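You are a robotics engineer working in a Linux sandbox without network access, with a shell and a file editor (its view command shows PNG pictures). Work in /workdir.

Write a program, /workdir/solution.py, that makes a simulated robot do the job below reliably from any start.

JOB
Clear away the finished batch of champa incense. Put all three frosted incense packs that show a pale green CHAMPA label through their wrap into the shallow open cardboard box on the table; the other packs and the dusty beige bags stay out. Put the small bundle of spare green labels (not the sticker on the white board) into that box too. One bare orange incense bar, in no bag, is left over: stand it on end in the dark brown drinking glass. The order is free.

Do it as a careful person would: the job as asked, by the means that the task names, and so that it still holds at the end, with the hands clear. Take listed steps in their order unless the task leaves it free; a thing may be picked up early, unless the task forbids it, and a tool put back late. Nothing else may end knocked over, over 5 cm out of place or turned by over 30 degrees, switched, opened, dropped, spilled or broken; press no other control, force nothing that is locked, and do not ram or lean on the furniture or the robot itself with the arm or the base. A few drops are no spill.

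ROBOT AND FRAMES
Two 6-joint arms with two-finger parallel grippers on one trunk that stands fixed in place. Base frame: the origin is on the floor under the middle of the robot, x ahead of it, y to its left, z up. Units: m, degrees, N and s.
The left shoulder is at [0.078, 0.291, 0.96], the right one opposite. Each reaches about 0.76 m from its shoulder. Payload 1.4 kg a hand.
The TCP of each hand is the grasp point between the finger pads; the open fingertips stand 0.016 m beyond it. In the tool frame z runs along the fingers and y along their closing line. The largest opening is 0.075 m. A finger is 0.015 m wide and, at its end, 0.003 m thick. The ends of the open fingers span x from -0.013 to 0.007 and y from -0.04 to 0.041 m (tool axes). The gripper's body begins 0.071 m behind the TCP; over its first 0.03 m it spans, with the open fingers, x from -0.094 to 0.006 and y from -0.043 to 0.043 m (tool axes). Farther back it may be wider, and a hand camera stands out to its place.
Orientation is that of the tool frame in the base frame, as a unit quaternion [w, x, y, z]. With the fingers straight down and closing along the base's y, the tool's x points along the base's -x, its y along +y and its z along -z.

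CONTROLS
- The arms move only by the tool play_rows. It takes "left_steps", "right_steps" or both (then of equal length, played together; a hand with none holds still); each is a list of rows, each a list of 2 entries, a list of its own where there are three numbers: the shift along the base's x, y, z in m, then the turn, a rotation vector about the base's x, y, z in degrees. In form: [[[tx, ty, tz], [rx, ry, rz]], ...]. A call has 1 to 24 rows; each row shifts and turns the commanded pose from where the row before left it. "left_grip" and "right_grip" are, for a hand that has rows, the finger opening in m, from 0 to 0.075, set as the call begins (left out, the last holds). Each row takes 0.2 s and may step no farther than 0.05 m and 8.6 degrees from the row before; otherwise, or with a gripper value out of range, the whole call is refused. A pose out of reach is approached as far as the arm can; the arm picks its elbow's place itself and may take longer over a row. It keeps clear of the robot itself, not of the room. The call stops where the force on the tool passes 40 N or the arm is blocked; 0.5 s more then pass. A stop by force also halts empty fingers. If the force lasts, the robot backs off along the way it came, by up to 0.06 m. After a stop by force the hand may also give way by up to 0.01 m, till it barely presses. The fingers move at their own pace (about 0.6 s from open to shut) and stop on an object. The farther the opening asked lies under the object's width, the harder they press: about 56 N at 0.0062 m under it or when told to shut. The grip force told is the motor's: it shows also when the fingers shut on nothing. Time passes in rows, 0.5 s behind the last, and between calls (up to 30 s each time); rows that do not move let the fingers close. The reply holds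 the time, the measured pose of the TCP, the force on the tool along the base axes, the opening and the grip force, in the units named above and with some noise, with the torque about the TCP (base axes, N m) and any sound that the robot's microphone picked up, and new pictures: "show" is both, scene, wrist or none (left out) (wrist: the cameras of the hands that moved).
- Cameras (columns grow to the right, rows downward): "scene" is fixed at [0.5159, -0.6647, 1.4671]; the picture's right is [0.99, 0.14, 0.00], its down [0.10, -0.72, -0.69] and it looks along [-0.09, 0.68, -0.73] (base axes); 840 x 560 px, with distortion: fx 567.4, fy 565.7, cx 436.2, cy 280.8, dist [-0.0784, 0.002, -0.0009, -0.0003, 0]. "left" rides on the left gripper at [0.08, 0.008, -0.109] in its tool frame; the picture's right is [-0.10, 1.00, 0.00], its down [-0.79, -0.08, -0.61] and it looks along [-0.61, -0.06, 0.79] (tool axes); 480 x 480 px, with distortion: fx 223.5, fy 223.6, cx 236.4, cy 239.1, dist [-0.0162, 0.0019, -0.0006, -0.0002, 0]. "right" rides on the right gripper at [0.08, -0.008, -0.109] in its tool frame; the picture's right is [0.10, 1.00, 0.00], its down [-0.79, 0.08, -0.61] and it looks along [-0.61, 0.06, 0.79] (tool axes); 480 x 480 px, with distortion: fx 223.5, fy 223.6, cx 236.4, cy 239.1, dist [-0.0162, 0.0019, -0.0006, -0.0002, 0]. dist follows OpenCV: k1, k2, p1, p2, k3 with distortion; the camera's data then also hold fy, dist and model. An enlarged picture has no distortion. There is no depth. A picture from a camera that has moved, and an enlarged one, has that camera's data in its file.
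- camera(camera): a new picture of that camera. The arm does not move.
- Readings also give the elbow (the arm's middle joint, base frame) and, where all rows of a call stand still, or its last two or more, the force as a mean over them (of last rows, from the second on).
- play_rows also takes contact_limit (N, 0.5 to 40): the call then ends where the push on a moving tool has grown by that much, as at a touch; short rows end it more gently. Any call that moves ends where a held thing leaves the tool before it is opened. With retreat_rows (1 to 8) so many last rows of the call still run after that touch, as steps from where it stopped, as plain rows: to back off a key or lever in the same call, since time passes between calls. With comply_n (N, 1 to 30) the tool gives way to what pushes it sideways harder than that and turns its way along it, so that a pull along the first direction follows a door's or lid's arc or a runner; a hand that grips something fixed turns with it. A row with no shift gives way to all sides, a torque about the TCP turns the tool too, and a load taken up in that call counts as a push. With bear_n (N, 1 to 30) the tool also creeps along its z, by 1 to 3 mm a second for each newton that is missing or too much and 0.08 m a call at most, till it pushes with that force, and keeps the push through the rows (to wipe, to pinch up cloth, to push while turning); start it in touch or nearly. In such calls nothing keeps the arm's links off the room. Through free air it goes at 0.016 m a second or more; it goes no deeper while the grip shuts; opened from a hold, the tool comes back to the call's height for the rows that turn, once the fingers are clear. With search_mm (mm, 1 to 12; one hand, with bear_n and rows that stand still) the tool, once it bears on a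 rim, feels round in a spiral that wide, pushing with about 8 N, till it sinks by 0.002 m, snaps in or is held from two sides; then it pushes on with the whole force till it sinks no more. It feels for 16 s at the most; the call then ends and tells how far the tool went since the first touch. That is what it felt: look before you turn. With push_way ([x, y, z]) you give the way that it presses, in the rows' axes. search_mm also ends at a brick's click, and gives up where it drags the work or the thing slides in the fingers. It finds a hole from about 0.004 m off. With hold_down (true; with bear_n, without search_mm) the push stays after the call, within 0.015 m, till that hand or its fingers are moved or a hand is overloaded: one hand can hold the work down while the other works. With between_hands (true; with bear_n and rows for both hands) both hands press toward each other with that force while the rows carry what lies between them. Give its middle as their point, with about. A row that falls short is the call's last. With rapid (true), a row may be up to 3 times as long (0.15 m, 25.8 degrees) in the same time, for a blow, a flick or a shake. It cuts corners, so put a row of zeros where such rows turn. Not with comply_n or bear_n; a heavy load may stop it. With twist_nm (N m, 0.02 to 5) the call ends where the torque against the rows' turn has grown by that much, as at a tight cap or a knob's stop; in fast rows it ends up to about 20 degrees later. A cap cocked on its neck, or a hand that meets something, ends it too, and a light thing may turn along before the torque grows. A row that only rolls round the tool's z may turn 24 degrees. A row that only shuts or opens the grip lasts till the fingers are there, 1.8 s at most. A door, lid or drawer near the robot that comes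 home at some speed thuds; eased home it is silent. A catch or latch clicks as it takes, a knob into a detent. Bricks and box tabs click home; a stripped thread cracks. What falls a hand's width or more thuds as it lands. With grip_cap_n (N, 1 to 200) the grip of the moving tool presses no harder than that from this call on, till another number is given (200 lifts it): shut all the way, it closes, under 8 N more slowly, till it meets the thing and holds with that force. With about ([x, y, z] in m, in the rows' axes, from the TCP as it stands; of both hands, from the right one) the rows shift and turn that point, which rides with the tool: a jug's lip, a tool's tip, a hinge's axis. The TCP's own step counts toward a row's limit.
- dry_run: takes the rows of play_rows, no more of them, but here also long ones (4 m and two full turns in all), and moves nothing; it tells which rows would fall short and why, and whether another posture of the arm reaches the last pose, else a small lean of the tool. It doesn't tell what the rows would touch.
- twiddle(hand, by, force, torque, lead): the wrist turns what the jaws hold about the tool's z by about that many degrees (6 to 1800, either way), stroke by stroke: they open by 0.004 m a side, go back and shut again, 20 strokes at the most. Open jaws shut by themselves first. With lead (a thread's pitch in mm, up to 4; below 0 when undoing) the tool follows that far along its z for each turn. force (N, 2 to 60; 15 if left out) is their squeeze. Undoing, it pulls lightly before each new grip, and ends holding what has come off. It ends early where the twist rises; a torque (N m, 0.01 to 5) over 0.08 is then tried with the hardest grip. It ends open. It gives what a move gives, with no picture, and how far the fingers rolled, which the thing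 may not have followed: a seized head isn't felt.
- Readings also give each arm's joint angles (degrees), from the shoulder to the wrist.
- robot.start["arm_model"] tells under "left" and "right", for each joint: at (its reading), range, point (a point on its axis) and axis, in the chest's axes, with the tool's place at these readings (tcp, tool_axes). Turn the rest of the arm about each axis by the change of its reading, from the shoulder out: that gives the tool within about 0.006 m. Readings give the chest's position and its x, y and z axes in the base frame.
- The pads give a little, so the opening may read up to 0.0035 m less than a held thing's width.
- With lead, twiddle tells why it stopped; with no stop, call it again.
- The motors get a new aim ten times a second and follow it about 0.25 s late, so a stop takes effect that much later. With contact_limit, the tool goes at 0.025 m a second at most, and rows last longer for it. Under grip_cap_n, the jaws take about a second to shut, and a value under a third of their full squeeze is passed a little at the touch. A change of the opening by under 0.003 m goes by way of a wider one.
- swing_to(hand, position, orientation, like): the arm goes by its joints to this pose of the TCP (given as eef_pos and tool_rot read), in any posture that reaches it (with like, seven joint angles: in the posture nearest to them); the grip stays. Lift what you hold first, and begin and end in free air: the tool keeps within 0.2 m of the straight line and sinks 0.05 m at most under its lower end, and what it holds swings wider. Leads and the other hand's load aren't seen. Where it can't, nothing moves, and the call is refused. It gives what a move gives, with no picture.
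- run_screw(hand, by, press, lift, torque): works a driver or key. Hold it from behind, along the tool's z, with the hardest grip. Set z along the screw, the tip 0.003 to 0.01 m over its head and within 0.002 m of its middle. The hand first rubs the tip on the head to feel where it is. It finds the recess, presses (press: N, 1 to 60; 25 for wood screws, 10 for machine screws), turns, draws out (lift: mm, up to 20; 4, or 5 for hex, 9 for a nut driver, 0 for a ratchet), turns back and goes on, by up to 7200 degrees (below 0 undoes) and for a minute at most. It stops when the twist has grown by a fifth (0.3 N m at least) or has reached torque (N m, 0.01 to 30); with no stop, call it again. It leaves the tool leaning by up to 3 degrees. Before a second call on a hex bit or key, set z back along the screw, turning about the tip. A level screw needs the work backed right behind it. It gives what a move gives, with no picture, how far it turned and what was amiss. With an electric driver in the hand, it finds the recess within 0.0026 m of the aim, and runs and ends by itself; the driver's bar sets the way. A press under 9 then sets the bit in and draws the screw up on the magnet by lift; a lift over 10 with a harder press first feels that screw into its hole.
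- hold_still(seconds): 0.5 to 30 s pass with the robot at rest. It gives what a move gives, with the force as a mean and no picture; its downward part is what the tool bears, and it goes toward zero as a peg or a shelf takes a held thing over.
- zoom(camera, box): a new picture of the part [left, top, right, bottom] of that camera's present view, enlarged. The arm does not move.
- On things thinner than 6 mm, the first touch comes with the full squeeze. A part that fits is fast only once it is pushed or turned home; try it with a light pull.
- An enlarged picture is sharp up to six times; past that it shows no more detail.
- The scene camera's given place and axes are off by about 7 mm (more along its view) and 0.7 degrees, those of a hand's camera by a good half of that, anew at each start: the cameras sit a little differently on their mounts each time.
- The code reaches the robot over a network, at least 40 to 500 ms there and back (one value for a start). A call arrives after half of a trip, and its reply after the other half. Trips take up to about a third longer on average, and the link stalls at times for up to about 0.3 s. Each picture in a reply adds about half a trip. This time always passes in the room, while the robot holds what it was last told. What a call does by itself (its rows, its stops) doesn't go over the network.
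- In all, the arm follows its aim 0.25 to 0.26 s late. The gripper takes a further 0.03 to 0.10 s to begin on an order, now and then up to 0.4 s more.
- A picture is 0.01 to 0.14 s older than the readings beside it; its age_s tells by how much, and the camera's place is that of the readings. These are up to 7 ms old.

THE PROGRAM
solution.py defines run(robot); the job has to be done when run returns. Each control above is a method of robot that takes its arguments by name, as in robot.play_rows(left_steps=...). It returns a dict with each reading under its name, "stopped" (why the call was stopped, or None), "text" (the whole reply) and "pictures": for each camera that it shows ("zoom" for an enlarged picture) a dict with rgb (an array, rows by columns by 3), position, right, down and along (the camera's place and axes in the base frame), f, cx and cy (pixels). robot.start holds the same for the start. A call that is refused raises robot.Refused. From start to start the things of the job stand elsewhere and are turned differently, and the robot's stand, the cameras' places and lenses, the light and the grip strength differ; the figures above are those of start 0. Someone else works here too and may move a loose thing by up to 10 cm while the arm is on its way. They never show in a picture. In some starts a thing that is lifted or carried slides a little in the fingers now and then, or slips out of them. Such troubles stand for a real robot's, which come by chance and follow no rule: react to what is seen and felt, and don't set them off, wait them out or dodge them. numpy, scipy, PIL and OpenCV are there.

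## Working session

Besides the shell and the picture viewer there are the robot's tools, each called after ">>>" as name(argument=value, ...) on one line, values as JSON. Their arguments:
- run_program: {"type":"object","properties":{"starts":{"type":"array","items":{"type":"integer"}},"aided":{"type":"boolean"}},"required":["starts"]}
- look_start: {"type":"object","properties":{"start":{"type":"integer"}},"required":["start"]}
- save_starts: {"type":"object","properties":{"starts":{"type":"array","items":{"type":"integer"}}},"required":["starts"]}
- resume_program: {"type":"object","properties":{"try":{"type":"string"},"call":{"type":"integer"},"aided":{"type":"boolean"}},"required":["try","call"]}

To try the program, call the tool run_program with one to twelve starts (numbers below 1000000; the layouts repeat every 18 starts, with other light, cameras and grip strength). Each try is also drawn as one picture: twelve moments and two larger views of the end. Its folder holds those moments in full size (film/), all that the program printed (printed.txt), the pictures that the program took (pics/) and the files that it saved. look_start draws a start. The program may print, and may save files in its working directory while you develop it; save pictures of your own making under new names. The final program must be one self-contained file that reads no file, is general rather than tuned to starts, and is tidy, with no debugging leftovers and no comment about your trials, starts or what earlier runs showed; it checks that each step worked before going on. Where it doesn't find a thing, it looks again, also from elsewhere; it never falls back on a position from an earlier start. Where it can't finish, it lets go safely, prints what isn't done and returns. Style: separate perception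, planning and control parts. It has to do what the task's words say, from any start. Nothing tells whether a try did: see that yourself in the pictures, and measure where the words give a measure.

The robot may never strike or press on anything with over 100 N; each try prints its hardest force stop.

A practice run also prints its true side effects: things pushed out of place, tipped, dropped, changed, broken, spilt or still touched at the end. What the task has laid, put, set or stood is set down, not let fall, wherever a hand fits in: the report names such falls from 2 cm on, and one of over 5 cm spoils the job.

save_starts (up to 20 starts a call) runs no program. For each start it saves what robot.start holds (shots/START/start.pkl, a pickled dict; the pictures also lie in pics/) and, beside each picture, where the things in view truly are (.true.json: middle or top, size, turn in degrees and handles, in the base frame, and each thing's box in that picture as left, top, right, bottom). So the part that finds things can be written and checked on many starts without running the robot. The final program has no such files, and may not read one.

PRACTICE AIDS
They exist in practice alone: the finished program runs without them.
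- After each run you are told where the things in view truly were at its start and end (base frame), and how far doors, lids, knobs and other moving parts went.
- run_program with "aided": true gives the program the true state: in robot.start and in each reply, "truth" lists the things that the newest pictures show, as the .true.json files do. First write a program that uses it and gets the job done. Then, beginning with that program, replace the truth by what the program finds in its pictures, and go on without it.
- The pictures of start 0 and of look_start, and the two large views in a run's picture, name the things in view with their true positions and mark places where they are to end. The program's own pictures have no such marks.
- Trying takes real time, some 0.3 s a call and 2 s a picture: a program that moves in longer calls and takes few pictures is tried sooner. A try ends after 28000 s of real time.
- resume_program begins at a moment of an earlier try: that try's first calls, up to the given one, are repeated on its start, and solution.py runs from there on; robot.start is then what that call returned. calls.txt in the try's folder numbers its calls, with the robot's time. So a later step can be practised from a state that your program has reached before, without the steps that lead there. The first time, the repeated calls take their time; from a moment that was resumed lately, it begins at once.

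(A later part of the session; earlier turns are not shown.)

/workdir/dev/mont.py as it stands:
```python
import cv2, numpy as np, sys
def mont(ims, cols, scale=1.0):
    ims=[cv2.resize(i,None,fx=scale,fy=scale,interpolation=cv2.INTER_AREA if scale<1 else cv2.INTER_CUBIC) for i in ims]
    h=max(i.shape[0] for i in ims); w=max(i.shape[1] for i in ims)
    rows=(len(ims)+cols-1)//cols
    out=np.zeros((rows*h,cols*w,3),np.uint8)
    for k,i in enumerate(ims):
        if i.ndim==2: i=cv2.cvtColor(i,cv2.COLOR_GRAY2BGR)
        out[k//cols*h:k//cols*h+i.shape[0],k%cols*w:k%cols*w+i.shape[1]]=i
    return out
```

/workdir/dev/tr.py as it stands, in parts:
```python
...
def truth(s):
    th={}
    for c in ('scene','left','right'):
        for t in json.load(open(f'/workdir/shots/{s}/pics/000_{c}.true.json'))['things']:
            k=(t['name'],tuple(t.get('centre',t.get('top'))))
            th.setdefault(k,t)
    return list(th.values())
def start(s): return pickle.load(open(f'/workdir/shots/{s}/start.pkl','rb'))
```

```bash
cd /workdir; ls -la runs/003_start14 runs/003_start14/pics; cut -c1-900 runs/003_start14/printed.txt | head -70; cat runs/003_start14/calls.txt | cut -c1-200
```

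```text
runs/003_start14:
total 20460
drwxr-xr-x 4 agent agent     4096 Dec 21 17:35 .
drwxr-xr-x 4 agent agent     4096 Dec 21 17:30 ..
-rw-r--r-- 1 agent agent      385 Jan  1  1970 calls.txt
drwxr-xr-x 2 agent agent     4096 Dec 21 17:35 film
-rw-r--r-- 1 agent agent  1206803 Jan  1  1970 film.png
-rw-r--r-- 1 agent agent 19707503 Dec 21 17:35 log.pkl
drwxr-xr-x 2 agent agent     4096 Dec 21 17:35 pics
-rw-r--r-- 1 agent agent     6368 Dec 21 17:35 printed.txt
-rw-r--r-- 1 agent agent     3255 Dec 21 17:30 solution.py

runs/003_start14/pics:
total 7880
drwxr-xr-x 2 agent agent   4096 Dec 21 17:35 .
drwxr-xr-x 4 agent agent   4096 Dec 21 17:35 ..
-rw-r--r-- 1 agent agent    279 Jan  1  1970 000_left.json
-rw-r--r-- 1 agent agent 299321 Jan  1  1970 000_left.png
-rw-r--r-- 1 agent agent    278 Jan  1  1970 000_right.json
-rw-r--r-- 1 agent agent 272136 Jan  1  1970 000_right.png
-rw-r--r-- 1 agent agent    277 Jan  1  1970 000_scene.json
-rw-r--r-- 1 agent agent 584096 Jan  1  1970 000_scene.png
-rw-r--r-- 1 agent agent    200 Jan  1  1970 001_zoom.json
-rw-r--r-- 1 agent agent 569098 Jan  1  1970 001_zoom.png
-rw-r--r-- 1 agent agent    280 Jan  1  1970 005_left.json
-rw-r--r-- 1 agent agent 305685 Jan  1  1970 005_left.png
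-rw-r--r-- 1 agent agent    276 Jan  1  1970 007_left.json
-rw-r--r-- 1 agent agent 297524 Jan  1  1970 007_left.png
-rw-r--r-- 1 agent agent    277 Jan  1  1970 008_left.json
-rw-r--r-- 1 agent agent 305772 Jan  1  1970 008_left.png
-rw-r--r-- 1 agent agent    199 Jan  1  1970 009_zoom.json
-rw-r--r-- 1 agent agent 528655 Jan  1  1970 009_zoom.png
-rw-r--r-- 1 agent agent    197 Jan  1  1970 010_zoom.json
-rw-r--r-- 1 agent agent 279501 Jan  1  1970 010_zoom.png
-rw-r--r-- 1 agent agent    276 Jan  1  1970 011_left.json
-rw-r--r-- 1 agent agent 293288 Jan  1  1970 011_left.png
-rw-r--r-- 1 agent agent    279 Jan  1  1970 012_left.json
-rw-r--r-- 1 agent agent 293484 Jan  1  1970 012_left.png
-rw-r--r-- 1 agent agent    279 Jan  1  1970 014_left.json
-rw-r--r-- 1 agent agent 298047 Jan  1  1970 014_left.png
-rw-r--r-- 1 agent agent    277 Jan  1  1970 015_left.json
-rw-r--r-- 1 agent agent 278652 Jan  1  1970 015_left.png
-rw-r--r-- 1 agent agent    199 Jan  1  1970 016_zoom.json
-rw-r--r-- 1 agent agent 529720 Jan  1  1970 016_zoom.png
-rw-r--r-- 1 agent agent    282 Jan  1  1970 018_left.json
-rw-r--r-- 1 agent agent 269362 Jan  1  1970 018_left.png
-rw-r--r-- 1 agent agent    199 Jan  1  1970 020_zoom.json
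-rw-r--r-- 1 agent agent 536482 Jan  1  1970 020_zoom.png
-rw-r--r-- 1 agent agent    278 Jan  1  1970 021_left.json
-rw-r--r-- 1 agent agent 276954 Jan  1  1970 021_left.png
-rw-r--r-- 1 agent agent    200 Jan  1  1970 022_zoom.json
-rw-r--r-- 1 agent agent 593485 Jan  1  1970 022_zoom.png
-rw-r--r-- 1 agent agent    279 Jan  1  1970 023_left.json
-rw-r--r-- 1 agent agent 300283 Jan  1  1970 023_left.png
-rw-r--r-- 1 agent agent    199 Jan  1  1970 025_zoom.json
-rw-r--r-- 1 agent agent 526701 Jan  1  1970 025_zoom.png
-rw-r--r-- 1 agent agent    276 Jan  1  1970 026_left.json
-rw-r--r-- 1 agent agent 296057 Jan  1  1970 026_left.png
2.74 times; it has an f, cx and cy of its own {'position': array([0.3617, 0.5928, 1.4377]), 'right': array([-0.9992,  0.0411,  0.    ]), 'down': array([ 0.0313,  0.7617, -0.6471]), 'along': array([-0.0266, -0.6466, -0.7624]), 'f': 1989.9, 'cx': 700.7, 'cy': -138.3, 'age_s': 0.124, 'rgb': (564, 840, 3)} ['stopped', 'text', '2.74 times; it has an f, cx and cy of its own', 'truth', 'pictures']
go left t 1.2 cmd [0.298  0.147  1.0118] err [0. 0. 0.] rot [-0.1  0.   0. ] F [0.4, 0.2, 0.4] w 0.0752 0.0 q [28.2, 11.0, 0.0, 85.3, 83.6, 89.5, 28.0] None
clock: 1.2
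left_eef_pos: [0.298, 0.147, 1.0118]
left_tool_rot: [-0.001, 0.002, 1.0, -0.005]
left_force: [0.4, 0.2, 0.4]
left_mean force: [-0.2, -0.12, 0.1]
left_wrist_torque: [0.04, -0.03, 0.02]
left_grip_width: 0.0752
left_grasp_force: 0.0
left_joint angles: [28.2, 11.0, 0.0, 85.3, 83.6, 89.5, 28.0]
left_elbow: [0.1219, 0.2678, 1.2183]
right_eef_pos: [0.2627, -0.0773, 1.0116]
right_tool_rot: [0.004, -0.002, 1.0, 0.0]
right_force: [0.4, -0.2, 0.3]
right_mean force: [0.08, 0.21, 0.13]
right_wrist_torque: [0.0, 0.03, -0.02]
right_grip_width: 0.0751
right_grasp_force: 0.1
right_joint angles: [42.2, 13.4, 0.0, 82.3, 84.0, 90.2, 42.0]
right_elbow: [0.1184, -0.2442, 1.2167]
left joints allow a turn about the tool's z of: [150.0, -90.0]
chest position: [-0.0001, 0.0, 0.96]
chest axes: [[1.0, 0.0, 0.0], [0.0, 1.0, 0.0], [0.0, 0.0, 1.0]]
go left t 2.4 cmd [0.298  0.147  1.0118] err [0. 0. 0.] rot [-0.1  0.   0. ] F [0.1, -0.2, -0.6] w 0.0752 0.0 q [28.2, 11.0, 0.0, 85.3, 83.6, 89.5, 28.0] None
go left t 3.5 cmd [0.298  0.147  1.0118] err [0. 0. 0.] rot [-0.1  0.   0. ] F [-0.6, 0.1, -0.2] w 0.0752 0.2 q [28.2, 11.0, 0.0, 85.3, 83.6, 89.5, 28.0] None
go left t 5.5 cmd [0.45 0.2  0.95] err [-2.6 -1.7  3.1] rot [-0.2 -0.3  0. ] F [-6.9, 1.8, -2.4] w 0.0752 0.0 q [13.2, 40.5, 0.0, 55.8, 83.3, 89.9, 13.2] None
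go left t 7.0 cmd [0.5 0.2 0.9] err [-0.6 -3.4  5.9] rot [-0.8 -0.4  0. ] F [-0.6, -1.0, 0.5] w 0.0752 0.2 q [12.6, 42.5, 0.0, 62.2, 64.9, 91.5, 12.5] None
go left t 8.6 cmd [0.45 0.2  0.85] err [-1.6  1.8  0. ] rot [ 0.2 -0.2  0.1] F [-0.8, 0.0, 0.4] w 0.0752 0.0 q [12.9, 42.6, 0.0, 75.8, 61.4, 90.3, 13.0] None
{'position': array([0.3669, 0.2087, 0.9587]), 'right': array([0.0967, 0.9953, 0.006 ]), 'down': array([ 0.784 , -0.0798,  0.6155]), 'along': array([ 0.6131, -0.0548, -0.7881]), 'f': 440.6, 'cx': 232.5, 'cy': 398.2, 'age_s': 0.047, 'rgb': (480, 480, 3)}
go left t 10.4 cmd [0.45 0.15 0.85] err [-2.3  2.9  2.7] rot [-0.1 -0.5  0.1] F [-9.8, 3.1, -0.1] w 0.0752 0.2 q [18.9, 45.2, 0.0, 70.7, 63.6, 90.1, 19.0] None
go left t 11.7 cmd [0.4  0.15 0.85] err [-1.3  1.2 -3.2] rot [ 0.2  0.3 -0.1] F [4.1, -2.1, 0.1] w 0.0752 0.1 q [21.3, 36.0, 0.0, 87.8, 56.5, 90.1, 21.2] None
go left t 13.3 cmd [0.45 0.17 0.81] err [-1.1 -0.9  3.5] rot [ 0.1 -0.3  0.1] F [-4.6, 1.2, 1.0] w 0.0752 0.0 q [16.9, 47.1, 0.0, 76.4, 56.1, 90.2, 17.0] None
go left t 16.8 cmd [0.45 0.15 0.85] err [ 0.4  2.5 -4.4] rot [ 0.2  0.7 -0.2] F [5.3, 0.1, 0.2] w 0.0752 0.1 q [14.8, 35.0, 0.0, 89.6, 56.1, 90.0, 104.6] None
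go left t 22.6 cmd [0.45 0.15 0.85] err [-0.8  1.9 -4.6] rot [0.2 0.5 0.3] F [4.4, -1.6, 0.3] w 0.0752 0.1 q [26.3, 41.5, 0.0, 78.9, 60.2, 90.0, -63.4] None
go left t 26.2 cmd [0.6  0.15 0.85] err [ 0.9 -1.9  6.4] rot [-0.4 -0.3 -0.5] F [0.8, 0.0, 1.7] w 0.0752 0.0 q [15.6, 43.4, 0.0, 79.9, 16.2, 89.8, 0.2] None
go left t 28.7 cmd [0.45 0.15 0.85] err [3.5 2.4 4.6] rot [ 0.2 -1.1 -0.3] F [3.6, -0.5, 1.3] w 0.0 45.3 q [18.8, 46.0, 0.0, 68.7, 64.3, 90.5, 18.5] None
go left t 30.5 cmd [0.45 0.15 0.85] err [1.5 2.8 4.1] rot [ 0.3 -0.6 -0.5] F [-5.6, 3.1, 0.5] w 0.0399 0.1 q [18.9, 46.1, 0.0, 68.7, 64.8, 90.5, 18.5] None
{'stopped': None, 'text': 'left hand would fall short: row 1, 2 (row 1: joint 4 at its end (1 is at the shoulder); short by 0.142 m and 0.0 degrees; no clear posture reaches the last pose from here)', 'left hand would fall short': 'row 1, 2 (row 1: joint 4 at its end (1 is at the shoulder); short by 0.142 m and 0.0 degrees; no clear posture reaches the last pose from here)', 'truth': [{'name': 'incense bar', 'centre': [0.368, 0.106, 0.755], 'size': [0.014, 0.17, 0.011], 'yaw': -91.0, 'tilt': 0, 'foot_top_z': [0.75, 0.761]}, {'name': 'tumbler', 'top': [0.615, -0.016, 0.754], 'size': [0.045, 0.045], 'yaw': -80.0}, {'name': 'incense pack', 'centre': [0.428, 0.165, 0.757], 'size': [0.036, 0.179, 0.013], 'yaw': -96.0, 'tilt': 0, 'foot_top_z': [0.75, 0.763]}, {'name': 'order box', 'top': [0.44, -0.144, 0.754], 'size': [0.206, 0.246], 'yaw': 180.0}, {'name': 'incense pack', 'centre': [0.436, 0.
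wall 317.1353032588959
1 0.1 s zoom
2 1.2 s play_rows
3 2.4 s play_rows
4 3.5 s play_rows
5 5.5 s play_rows
6 7.0 s play_rows
7 8.6 s play_rows
8 8.8 s zoom
9 9.1 s zoom
10 10.4 s play_rows
11 11.7 s play_rows
12 13.3 s play_rows
13 16.8 s play_rows
14 17.1 s zoom
15 22.6 s play_rows
16 22.9 s zoom
17 26.2 s play_rows
18 26.4 s zoom
19 28.7 s play_rows
20 29.0 s zoom
21 30.5 s play_rows
22 30.7 s dry_run
```

```bash
cd /workdir; python3 -c "
import sys,glob; sys.path.insert(0,'dev')
from mont import *
d='runs/003_start14/pics/'
cv2.imwrite('pics/a.png',mont([cv2.imread(d+f'{n:03d}_zoom.png') for n in (1,9,16,20,22,25)],2,1.0))
cv2.imwrite('pics/b.png',mont([cv2.imread(f) for f in sorted(glob.glob(d+'*_left.png'))[1:]+[d+'010_zoom.png']],4,0.95))
"; ls -la --time-style=full-iso runs/003_start14/film | head -20
```

```text
total 3032
drwxr-xr-x 2 agent agent   4096 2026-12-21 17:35:41.085704478 +0000 .
drwxr-xr-x 4 agent agent   4096 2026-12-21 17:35:41.093704478 +0000 ..
-rw-r--r-- 1 agent agent 255233 1970-01-01 00:00:00.000000000 +0000 00_0s.png
-rw-r--r-- 1 agent agent 244952 1970-01-01 00:00:00.000000000 +0000 01_6s.png
-rw-r--r-- 1 agent agent 244952 1970-01-01 00:00:00.000000000 +0000 02_6s.png
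-rw-r--r-- 1 agent agent 259484 1970-01-01 00:00:00.000000000 +0000 03_12s.png
-rw-r--r-- 1 agent agent 259484 1970-01-01 00:00:00.000000000 +0000 04_12s.png
-rw-r--r-- 1 agent agent 257875 1970-01-01 00:00:00.000000000 +0000 05_17s.png
-rw-r--r-- 1 agent agent 257875 1970-01-01 00:00:00.000000000 +0000 06_17s.png
-rw-r--r-- 1 agent agent 261898 1970-01-01 00:00:00.000000000 +0000 07_23s.png
-rw-r--r-- 1 agent agent 261898 1970-01-01 00:00:00.000000000 +0000 08_23s.png
-rw-r--r-- 1 agent agent 256241 1970-01-01 00:00:00.000000000 +0000 09_29s.png
-rw-r--r-- 1 agent agent 256241 1970-01-01 00:00:00.000000000 +0000 10_29s.png
-rw-r--r-- 1 agent agent 264282 1970-01-01 00:00:00.000000000 +0000 11_31s.png
```

View /workdir/pics/a.png

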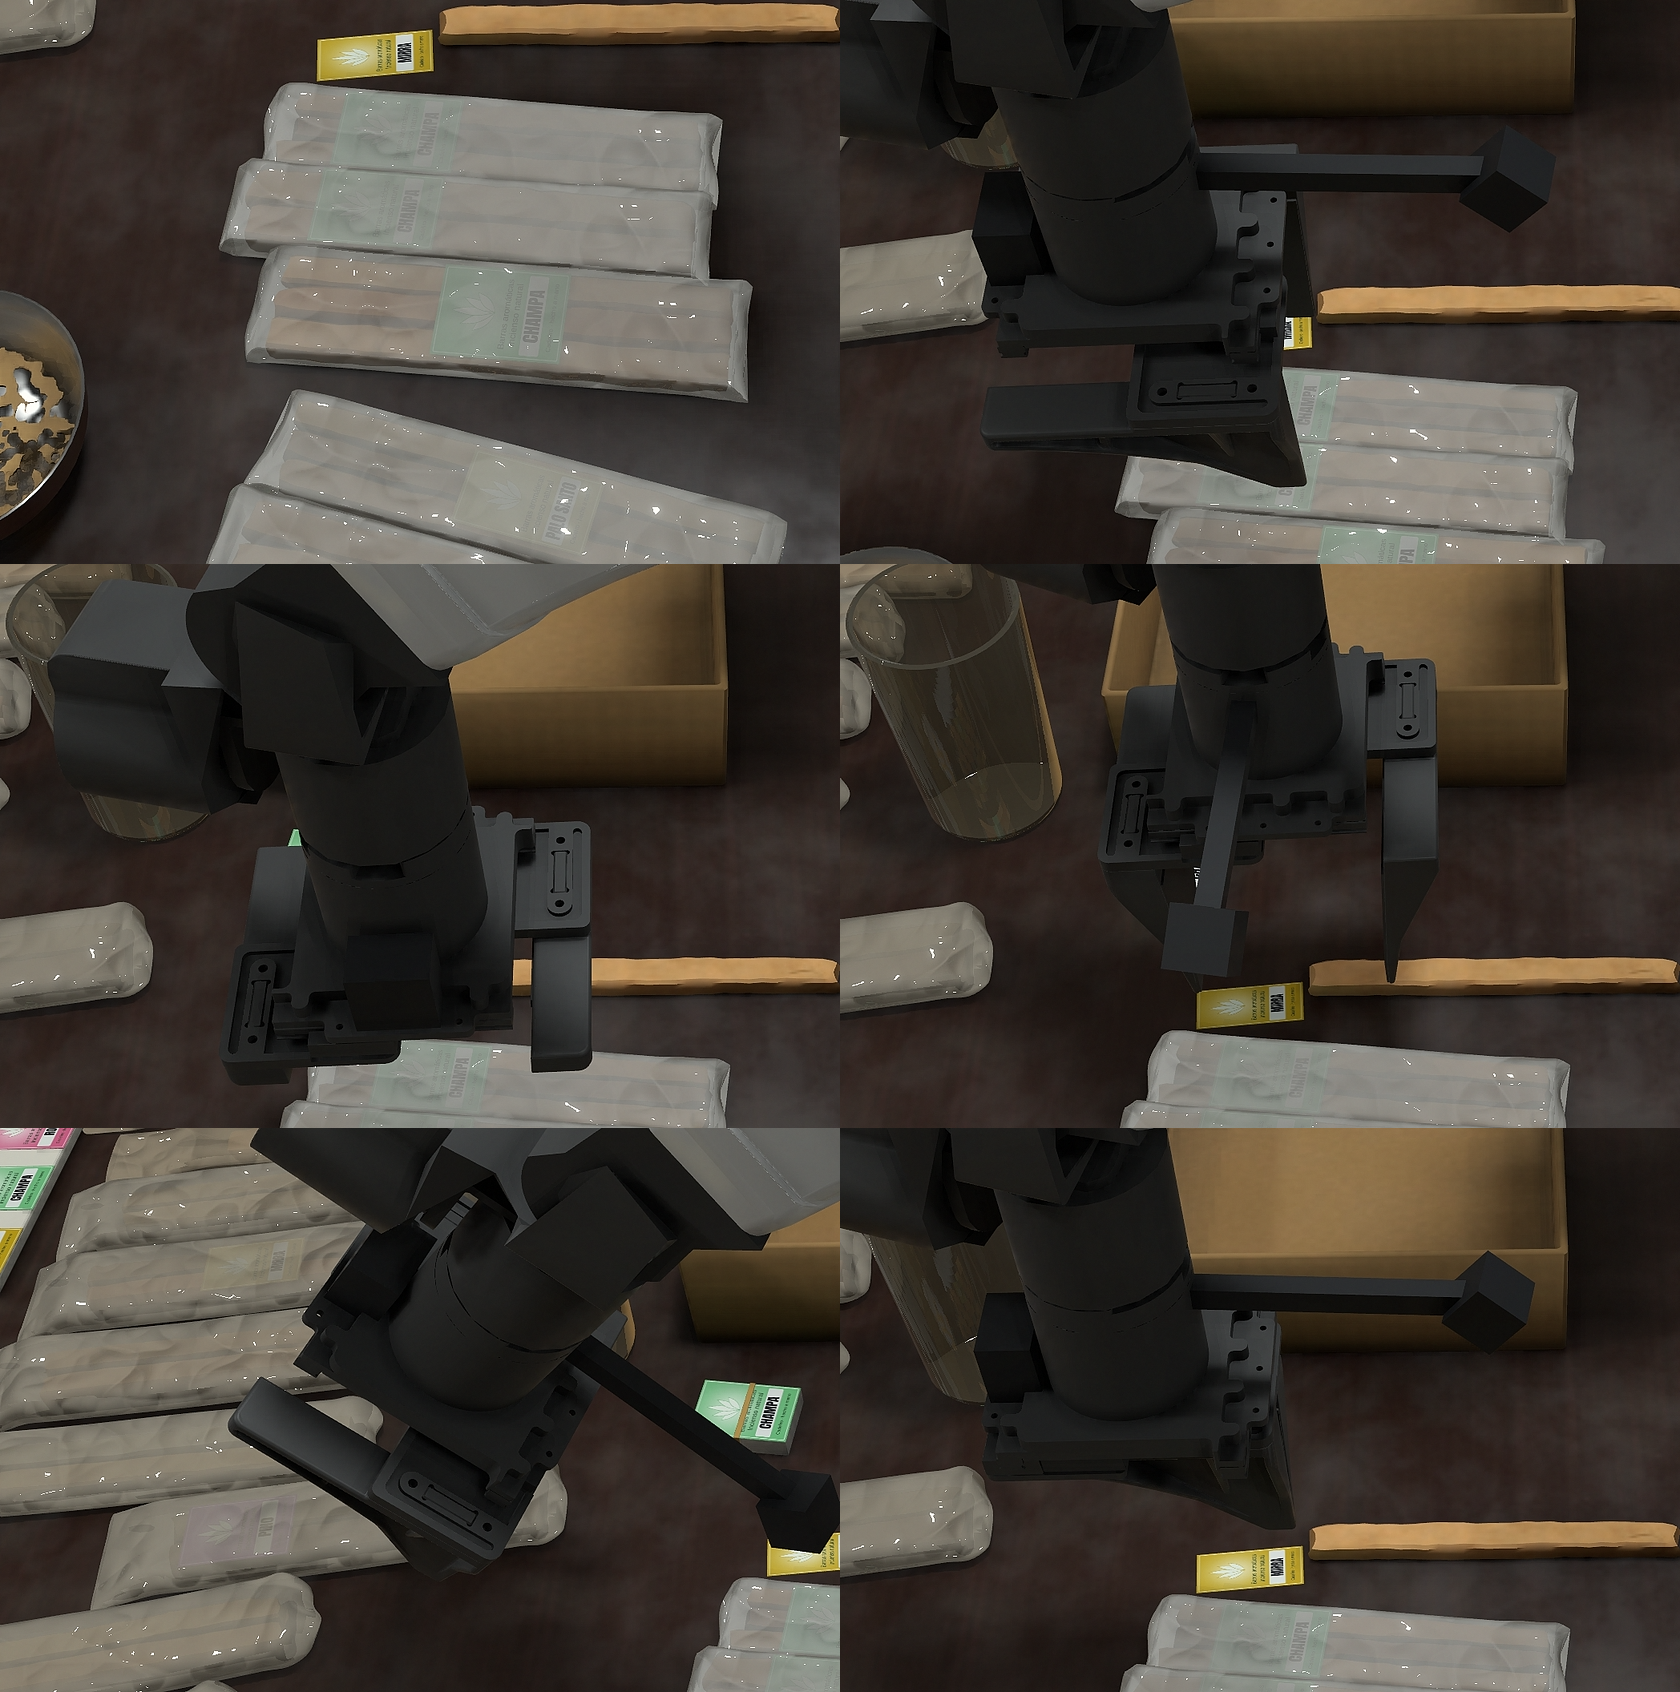

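View /workdir/pics/b.png

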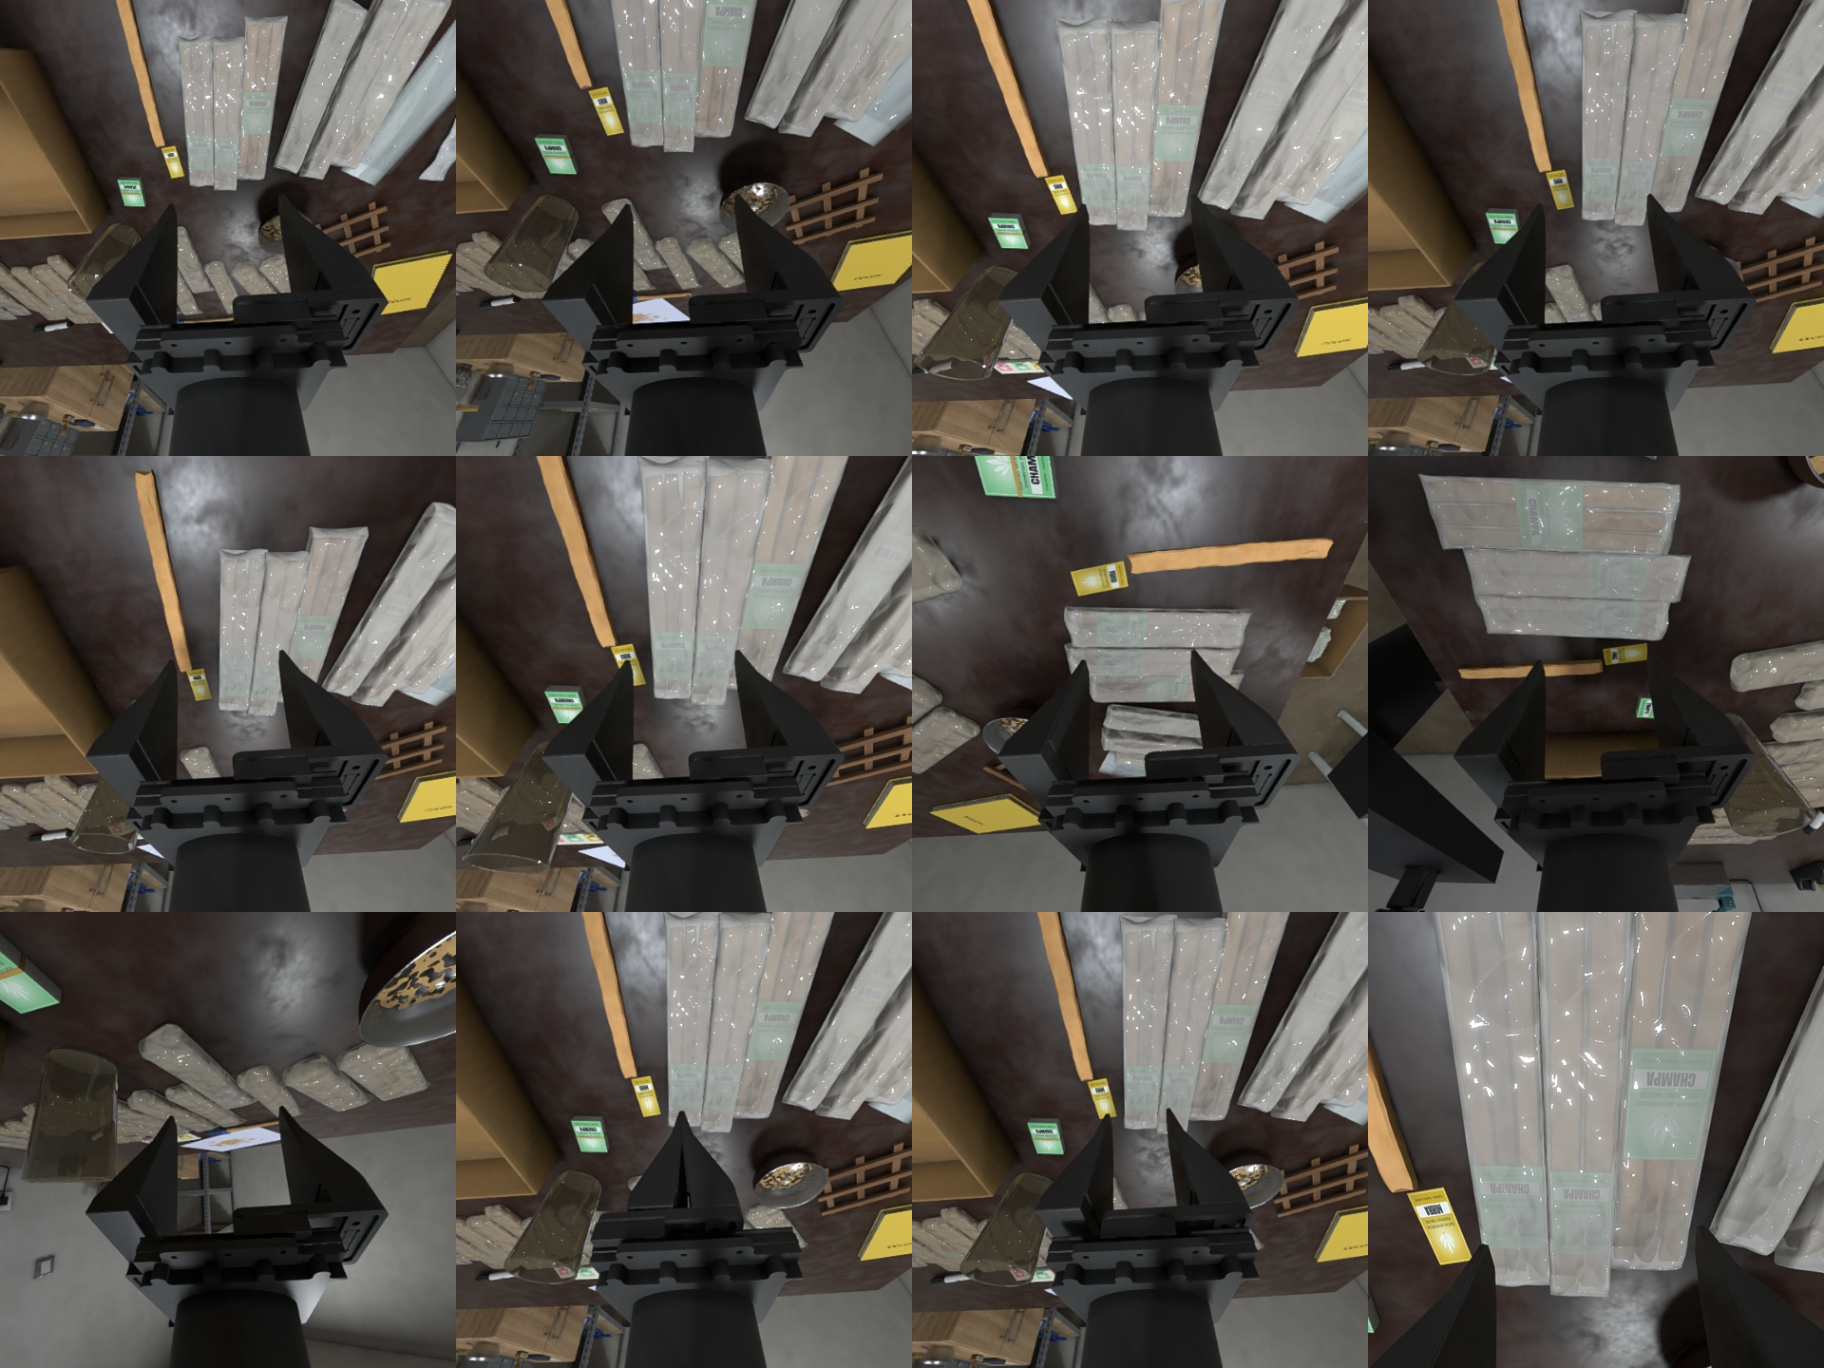

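```bash
cd /workdir; cat > dev/vis.py <<'E'
import sys; sys.path.insert(0,'/workdir/dev')
from mont import *; from tr import *
from scipy.spatial.transform import Rotation as Rot
def project(c,P):
    d=np.asarray(P,float)-c['position']; z=d@c['along']; z=np.where(z>1e-3,z,np.nan)
    x=(d@c['right'])/z; y=(d@c['down'])/z
    if 'dist' in c:
        k1,k2,p1,p2,k3=c['dist']; r2=np.minimum(x*x+y*y,3.0); g=1+k1*r2+k2*r2**2
        x,y=x*g+2*p1*x*y+p2*(r2+2*x*x),y*g+p1*(r2+2*y*y)+2*p2*x*y
    return np.stack([c['cx']+c['f']*x,c['cy']+c.get('fy',c['f'])*y],-1)
def ortho(c,x0,x1,y0,y1,z,res=0.001):
    X,Y=np.meshgrid(np.arange(x0,x1,res),np.arange(y0,y1,res),indexing='ij')
    uv=np.nan_to_num(project(c,np.stack([X,Y,np.full_like(X,z)],-1)),nan=-99).astype(np.float32)
    return cv2.remap(c['rgb'][...,::-1],uv[...,0],uv[...,1],cv2.INTER_LINEAR)
def rect(t):
    if 'corners' in t: return np.array(t['corners'])[:,:2]
    a=np.radians(t['yaw']); u=np.array([np.cos(a),np.sin(a)]); v=np.array([-u[1],u[0]])
    return np.array([np.array(t['centre'][:2])+i*u*t['size'][0]/2+j*v*t['size'][1]/2 for i,j in((1,1),(1,-1),(-1,-1),(-1,1))])
def draw(im,T,x0,y0,res=0.001,col=(0,0,255)):
    for t in T:
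        if 'centre' in t:
            r=rect(t); cv2.polylines(im,[np.round(np.stack([(r[:,1]-y0)/res,(r[:,0]-x0)/res],-1)*8).astype(np.int32)],True,col,1,cv2.LINE_AA,3)
    return im
E
python3 -c "
import sys; sys.path.insert(0,'dev')
from vis import *
L=pickle.load(open('runs/003_start14/log.pkl','rb')); T=truth(14)
ims=[]
for k,(tag,r) in enumerate(L):
    for n,c in r.get('pictures',{}).items():
        if n=='zoom' and k not in(1,): continue
        ims.append(draw(ortho(c,0.25,0.65,0,0.4,0.761),T,0.25,0)); cv2.putText(ims[-1],f'{k} {n}',(5,20),0,.6,(0,255,255),1)
cv2.imwrite('pics/a.png',mont(ims,4,1.1))
"
```

```text
(no output)
```

View /workdir/pics/a.png

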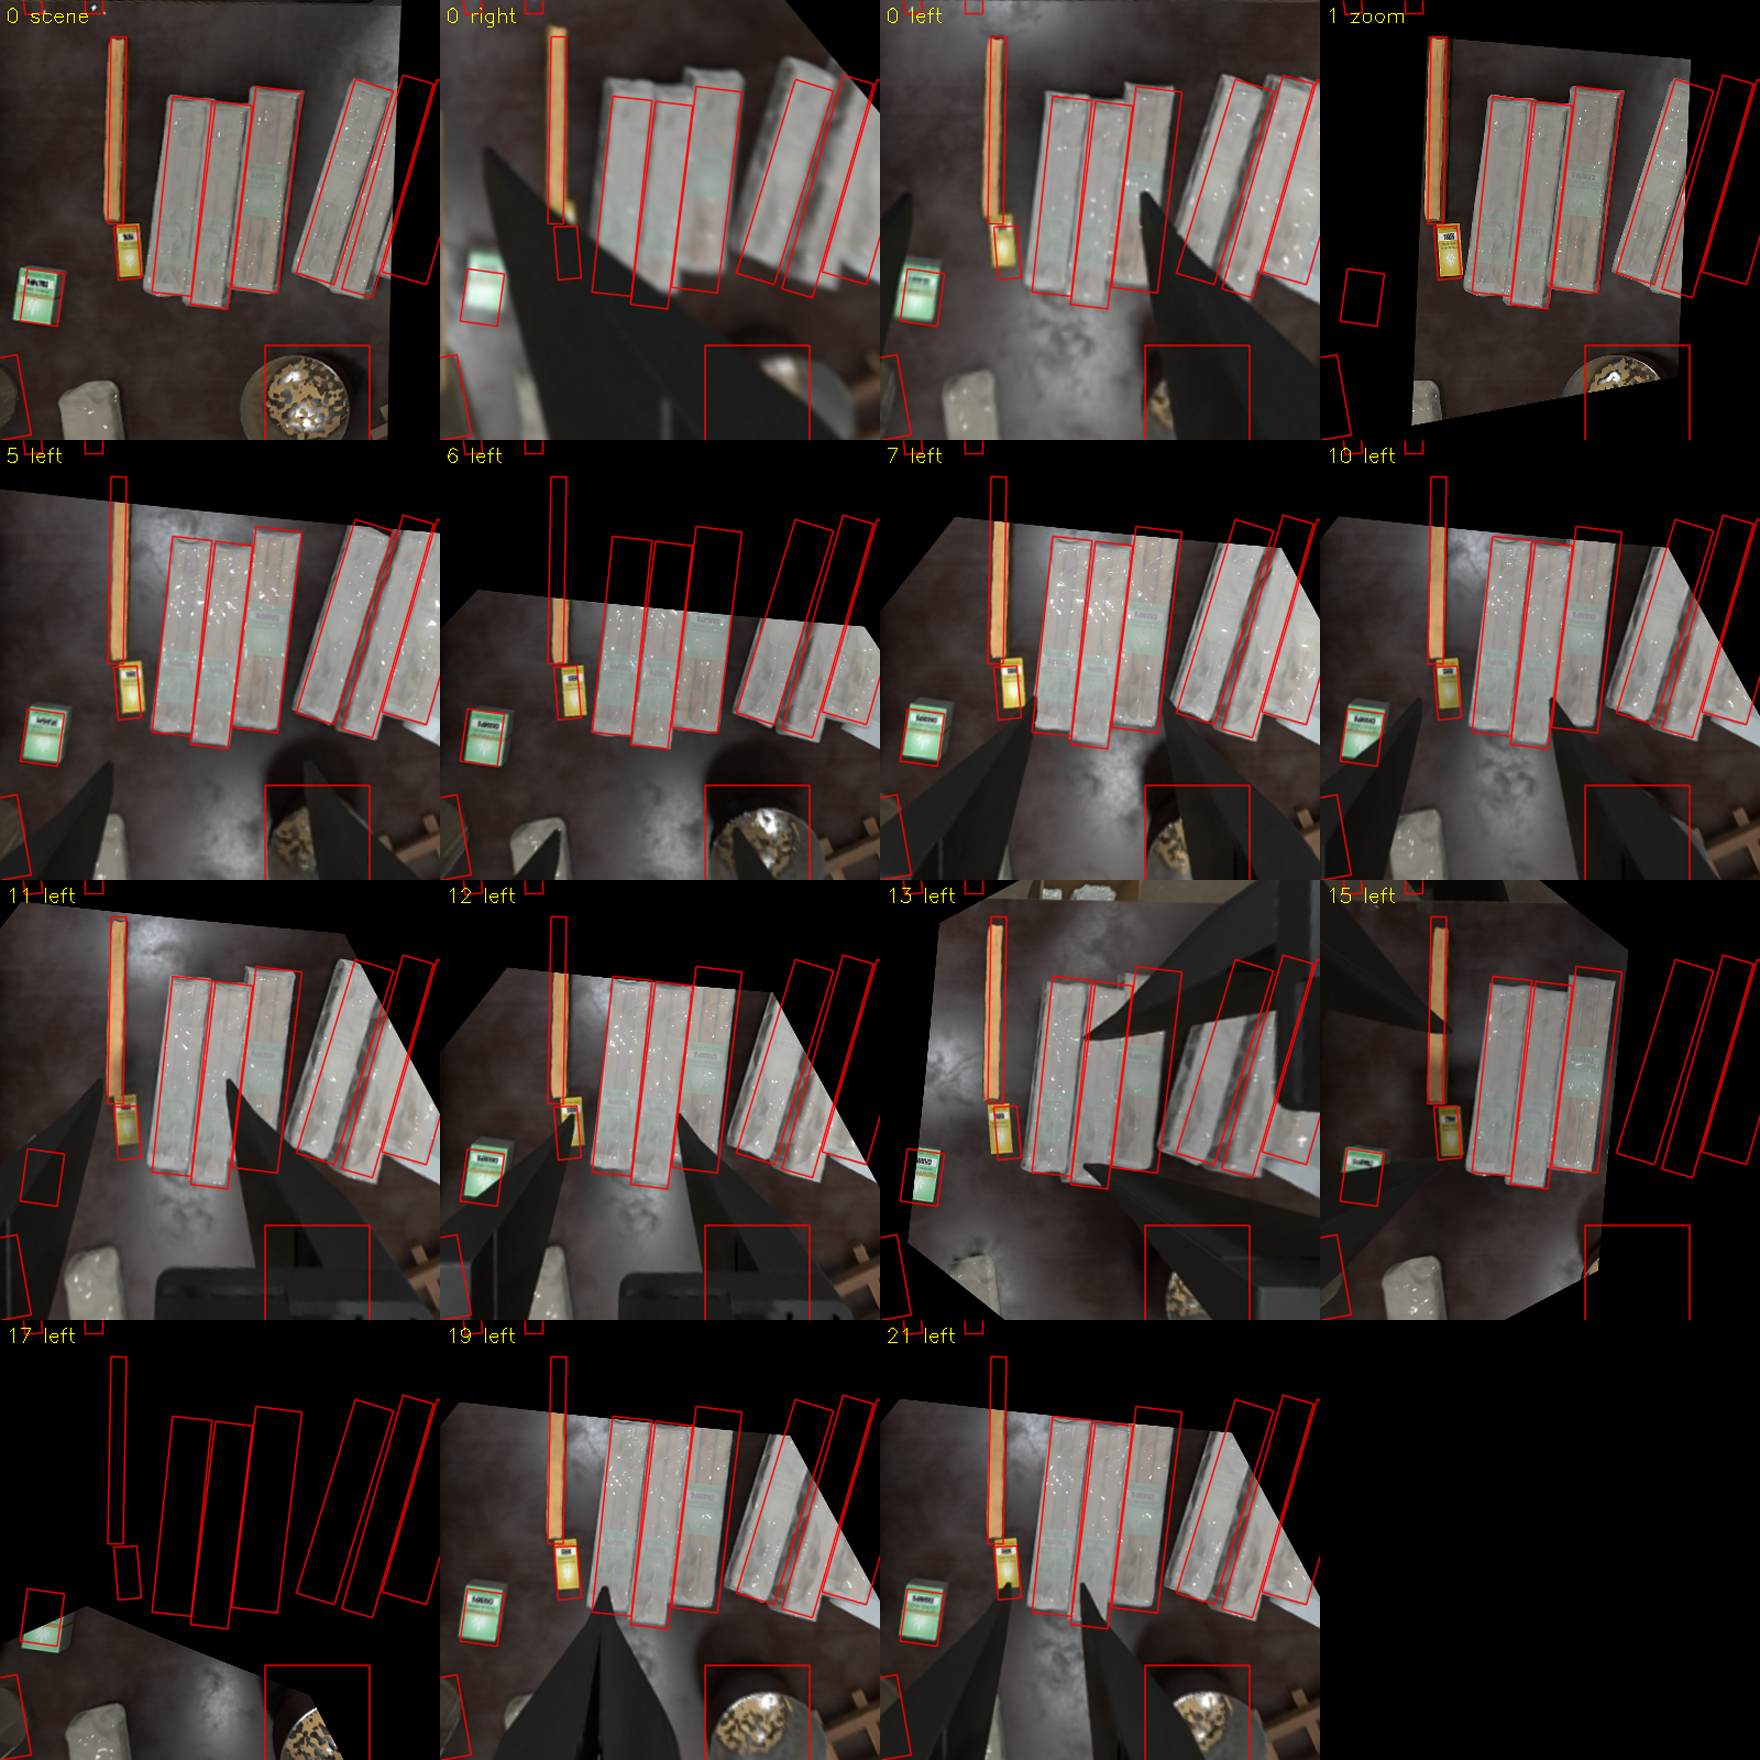

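```bash
cd /workdir; python3 -c "
import sys; sys.path.insert(0,'dev')
from vis import *
ims=[]
for s in range(18):
    d=start(s); T=truth(s)
    for n in ('scene','left'):
        c=d['pictures'][n]
        ims.append(draw(ortho(c,0.25,0.72,-0.07,0.4,0.761,0.0015),T,0.25,-0.07,0.0015)); cv2.putText(ims[-1],f'{s} {n}',(5,20),0,.6,(0,255,255),1)
cv2.imwrite('pics/a.png',mont(ims,6,1.0))
"
```

```text
(no output)
```

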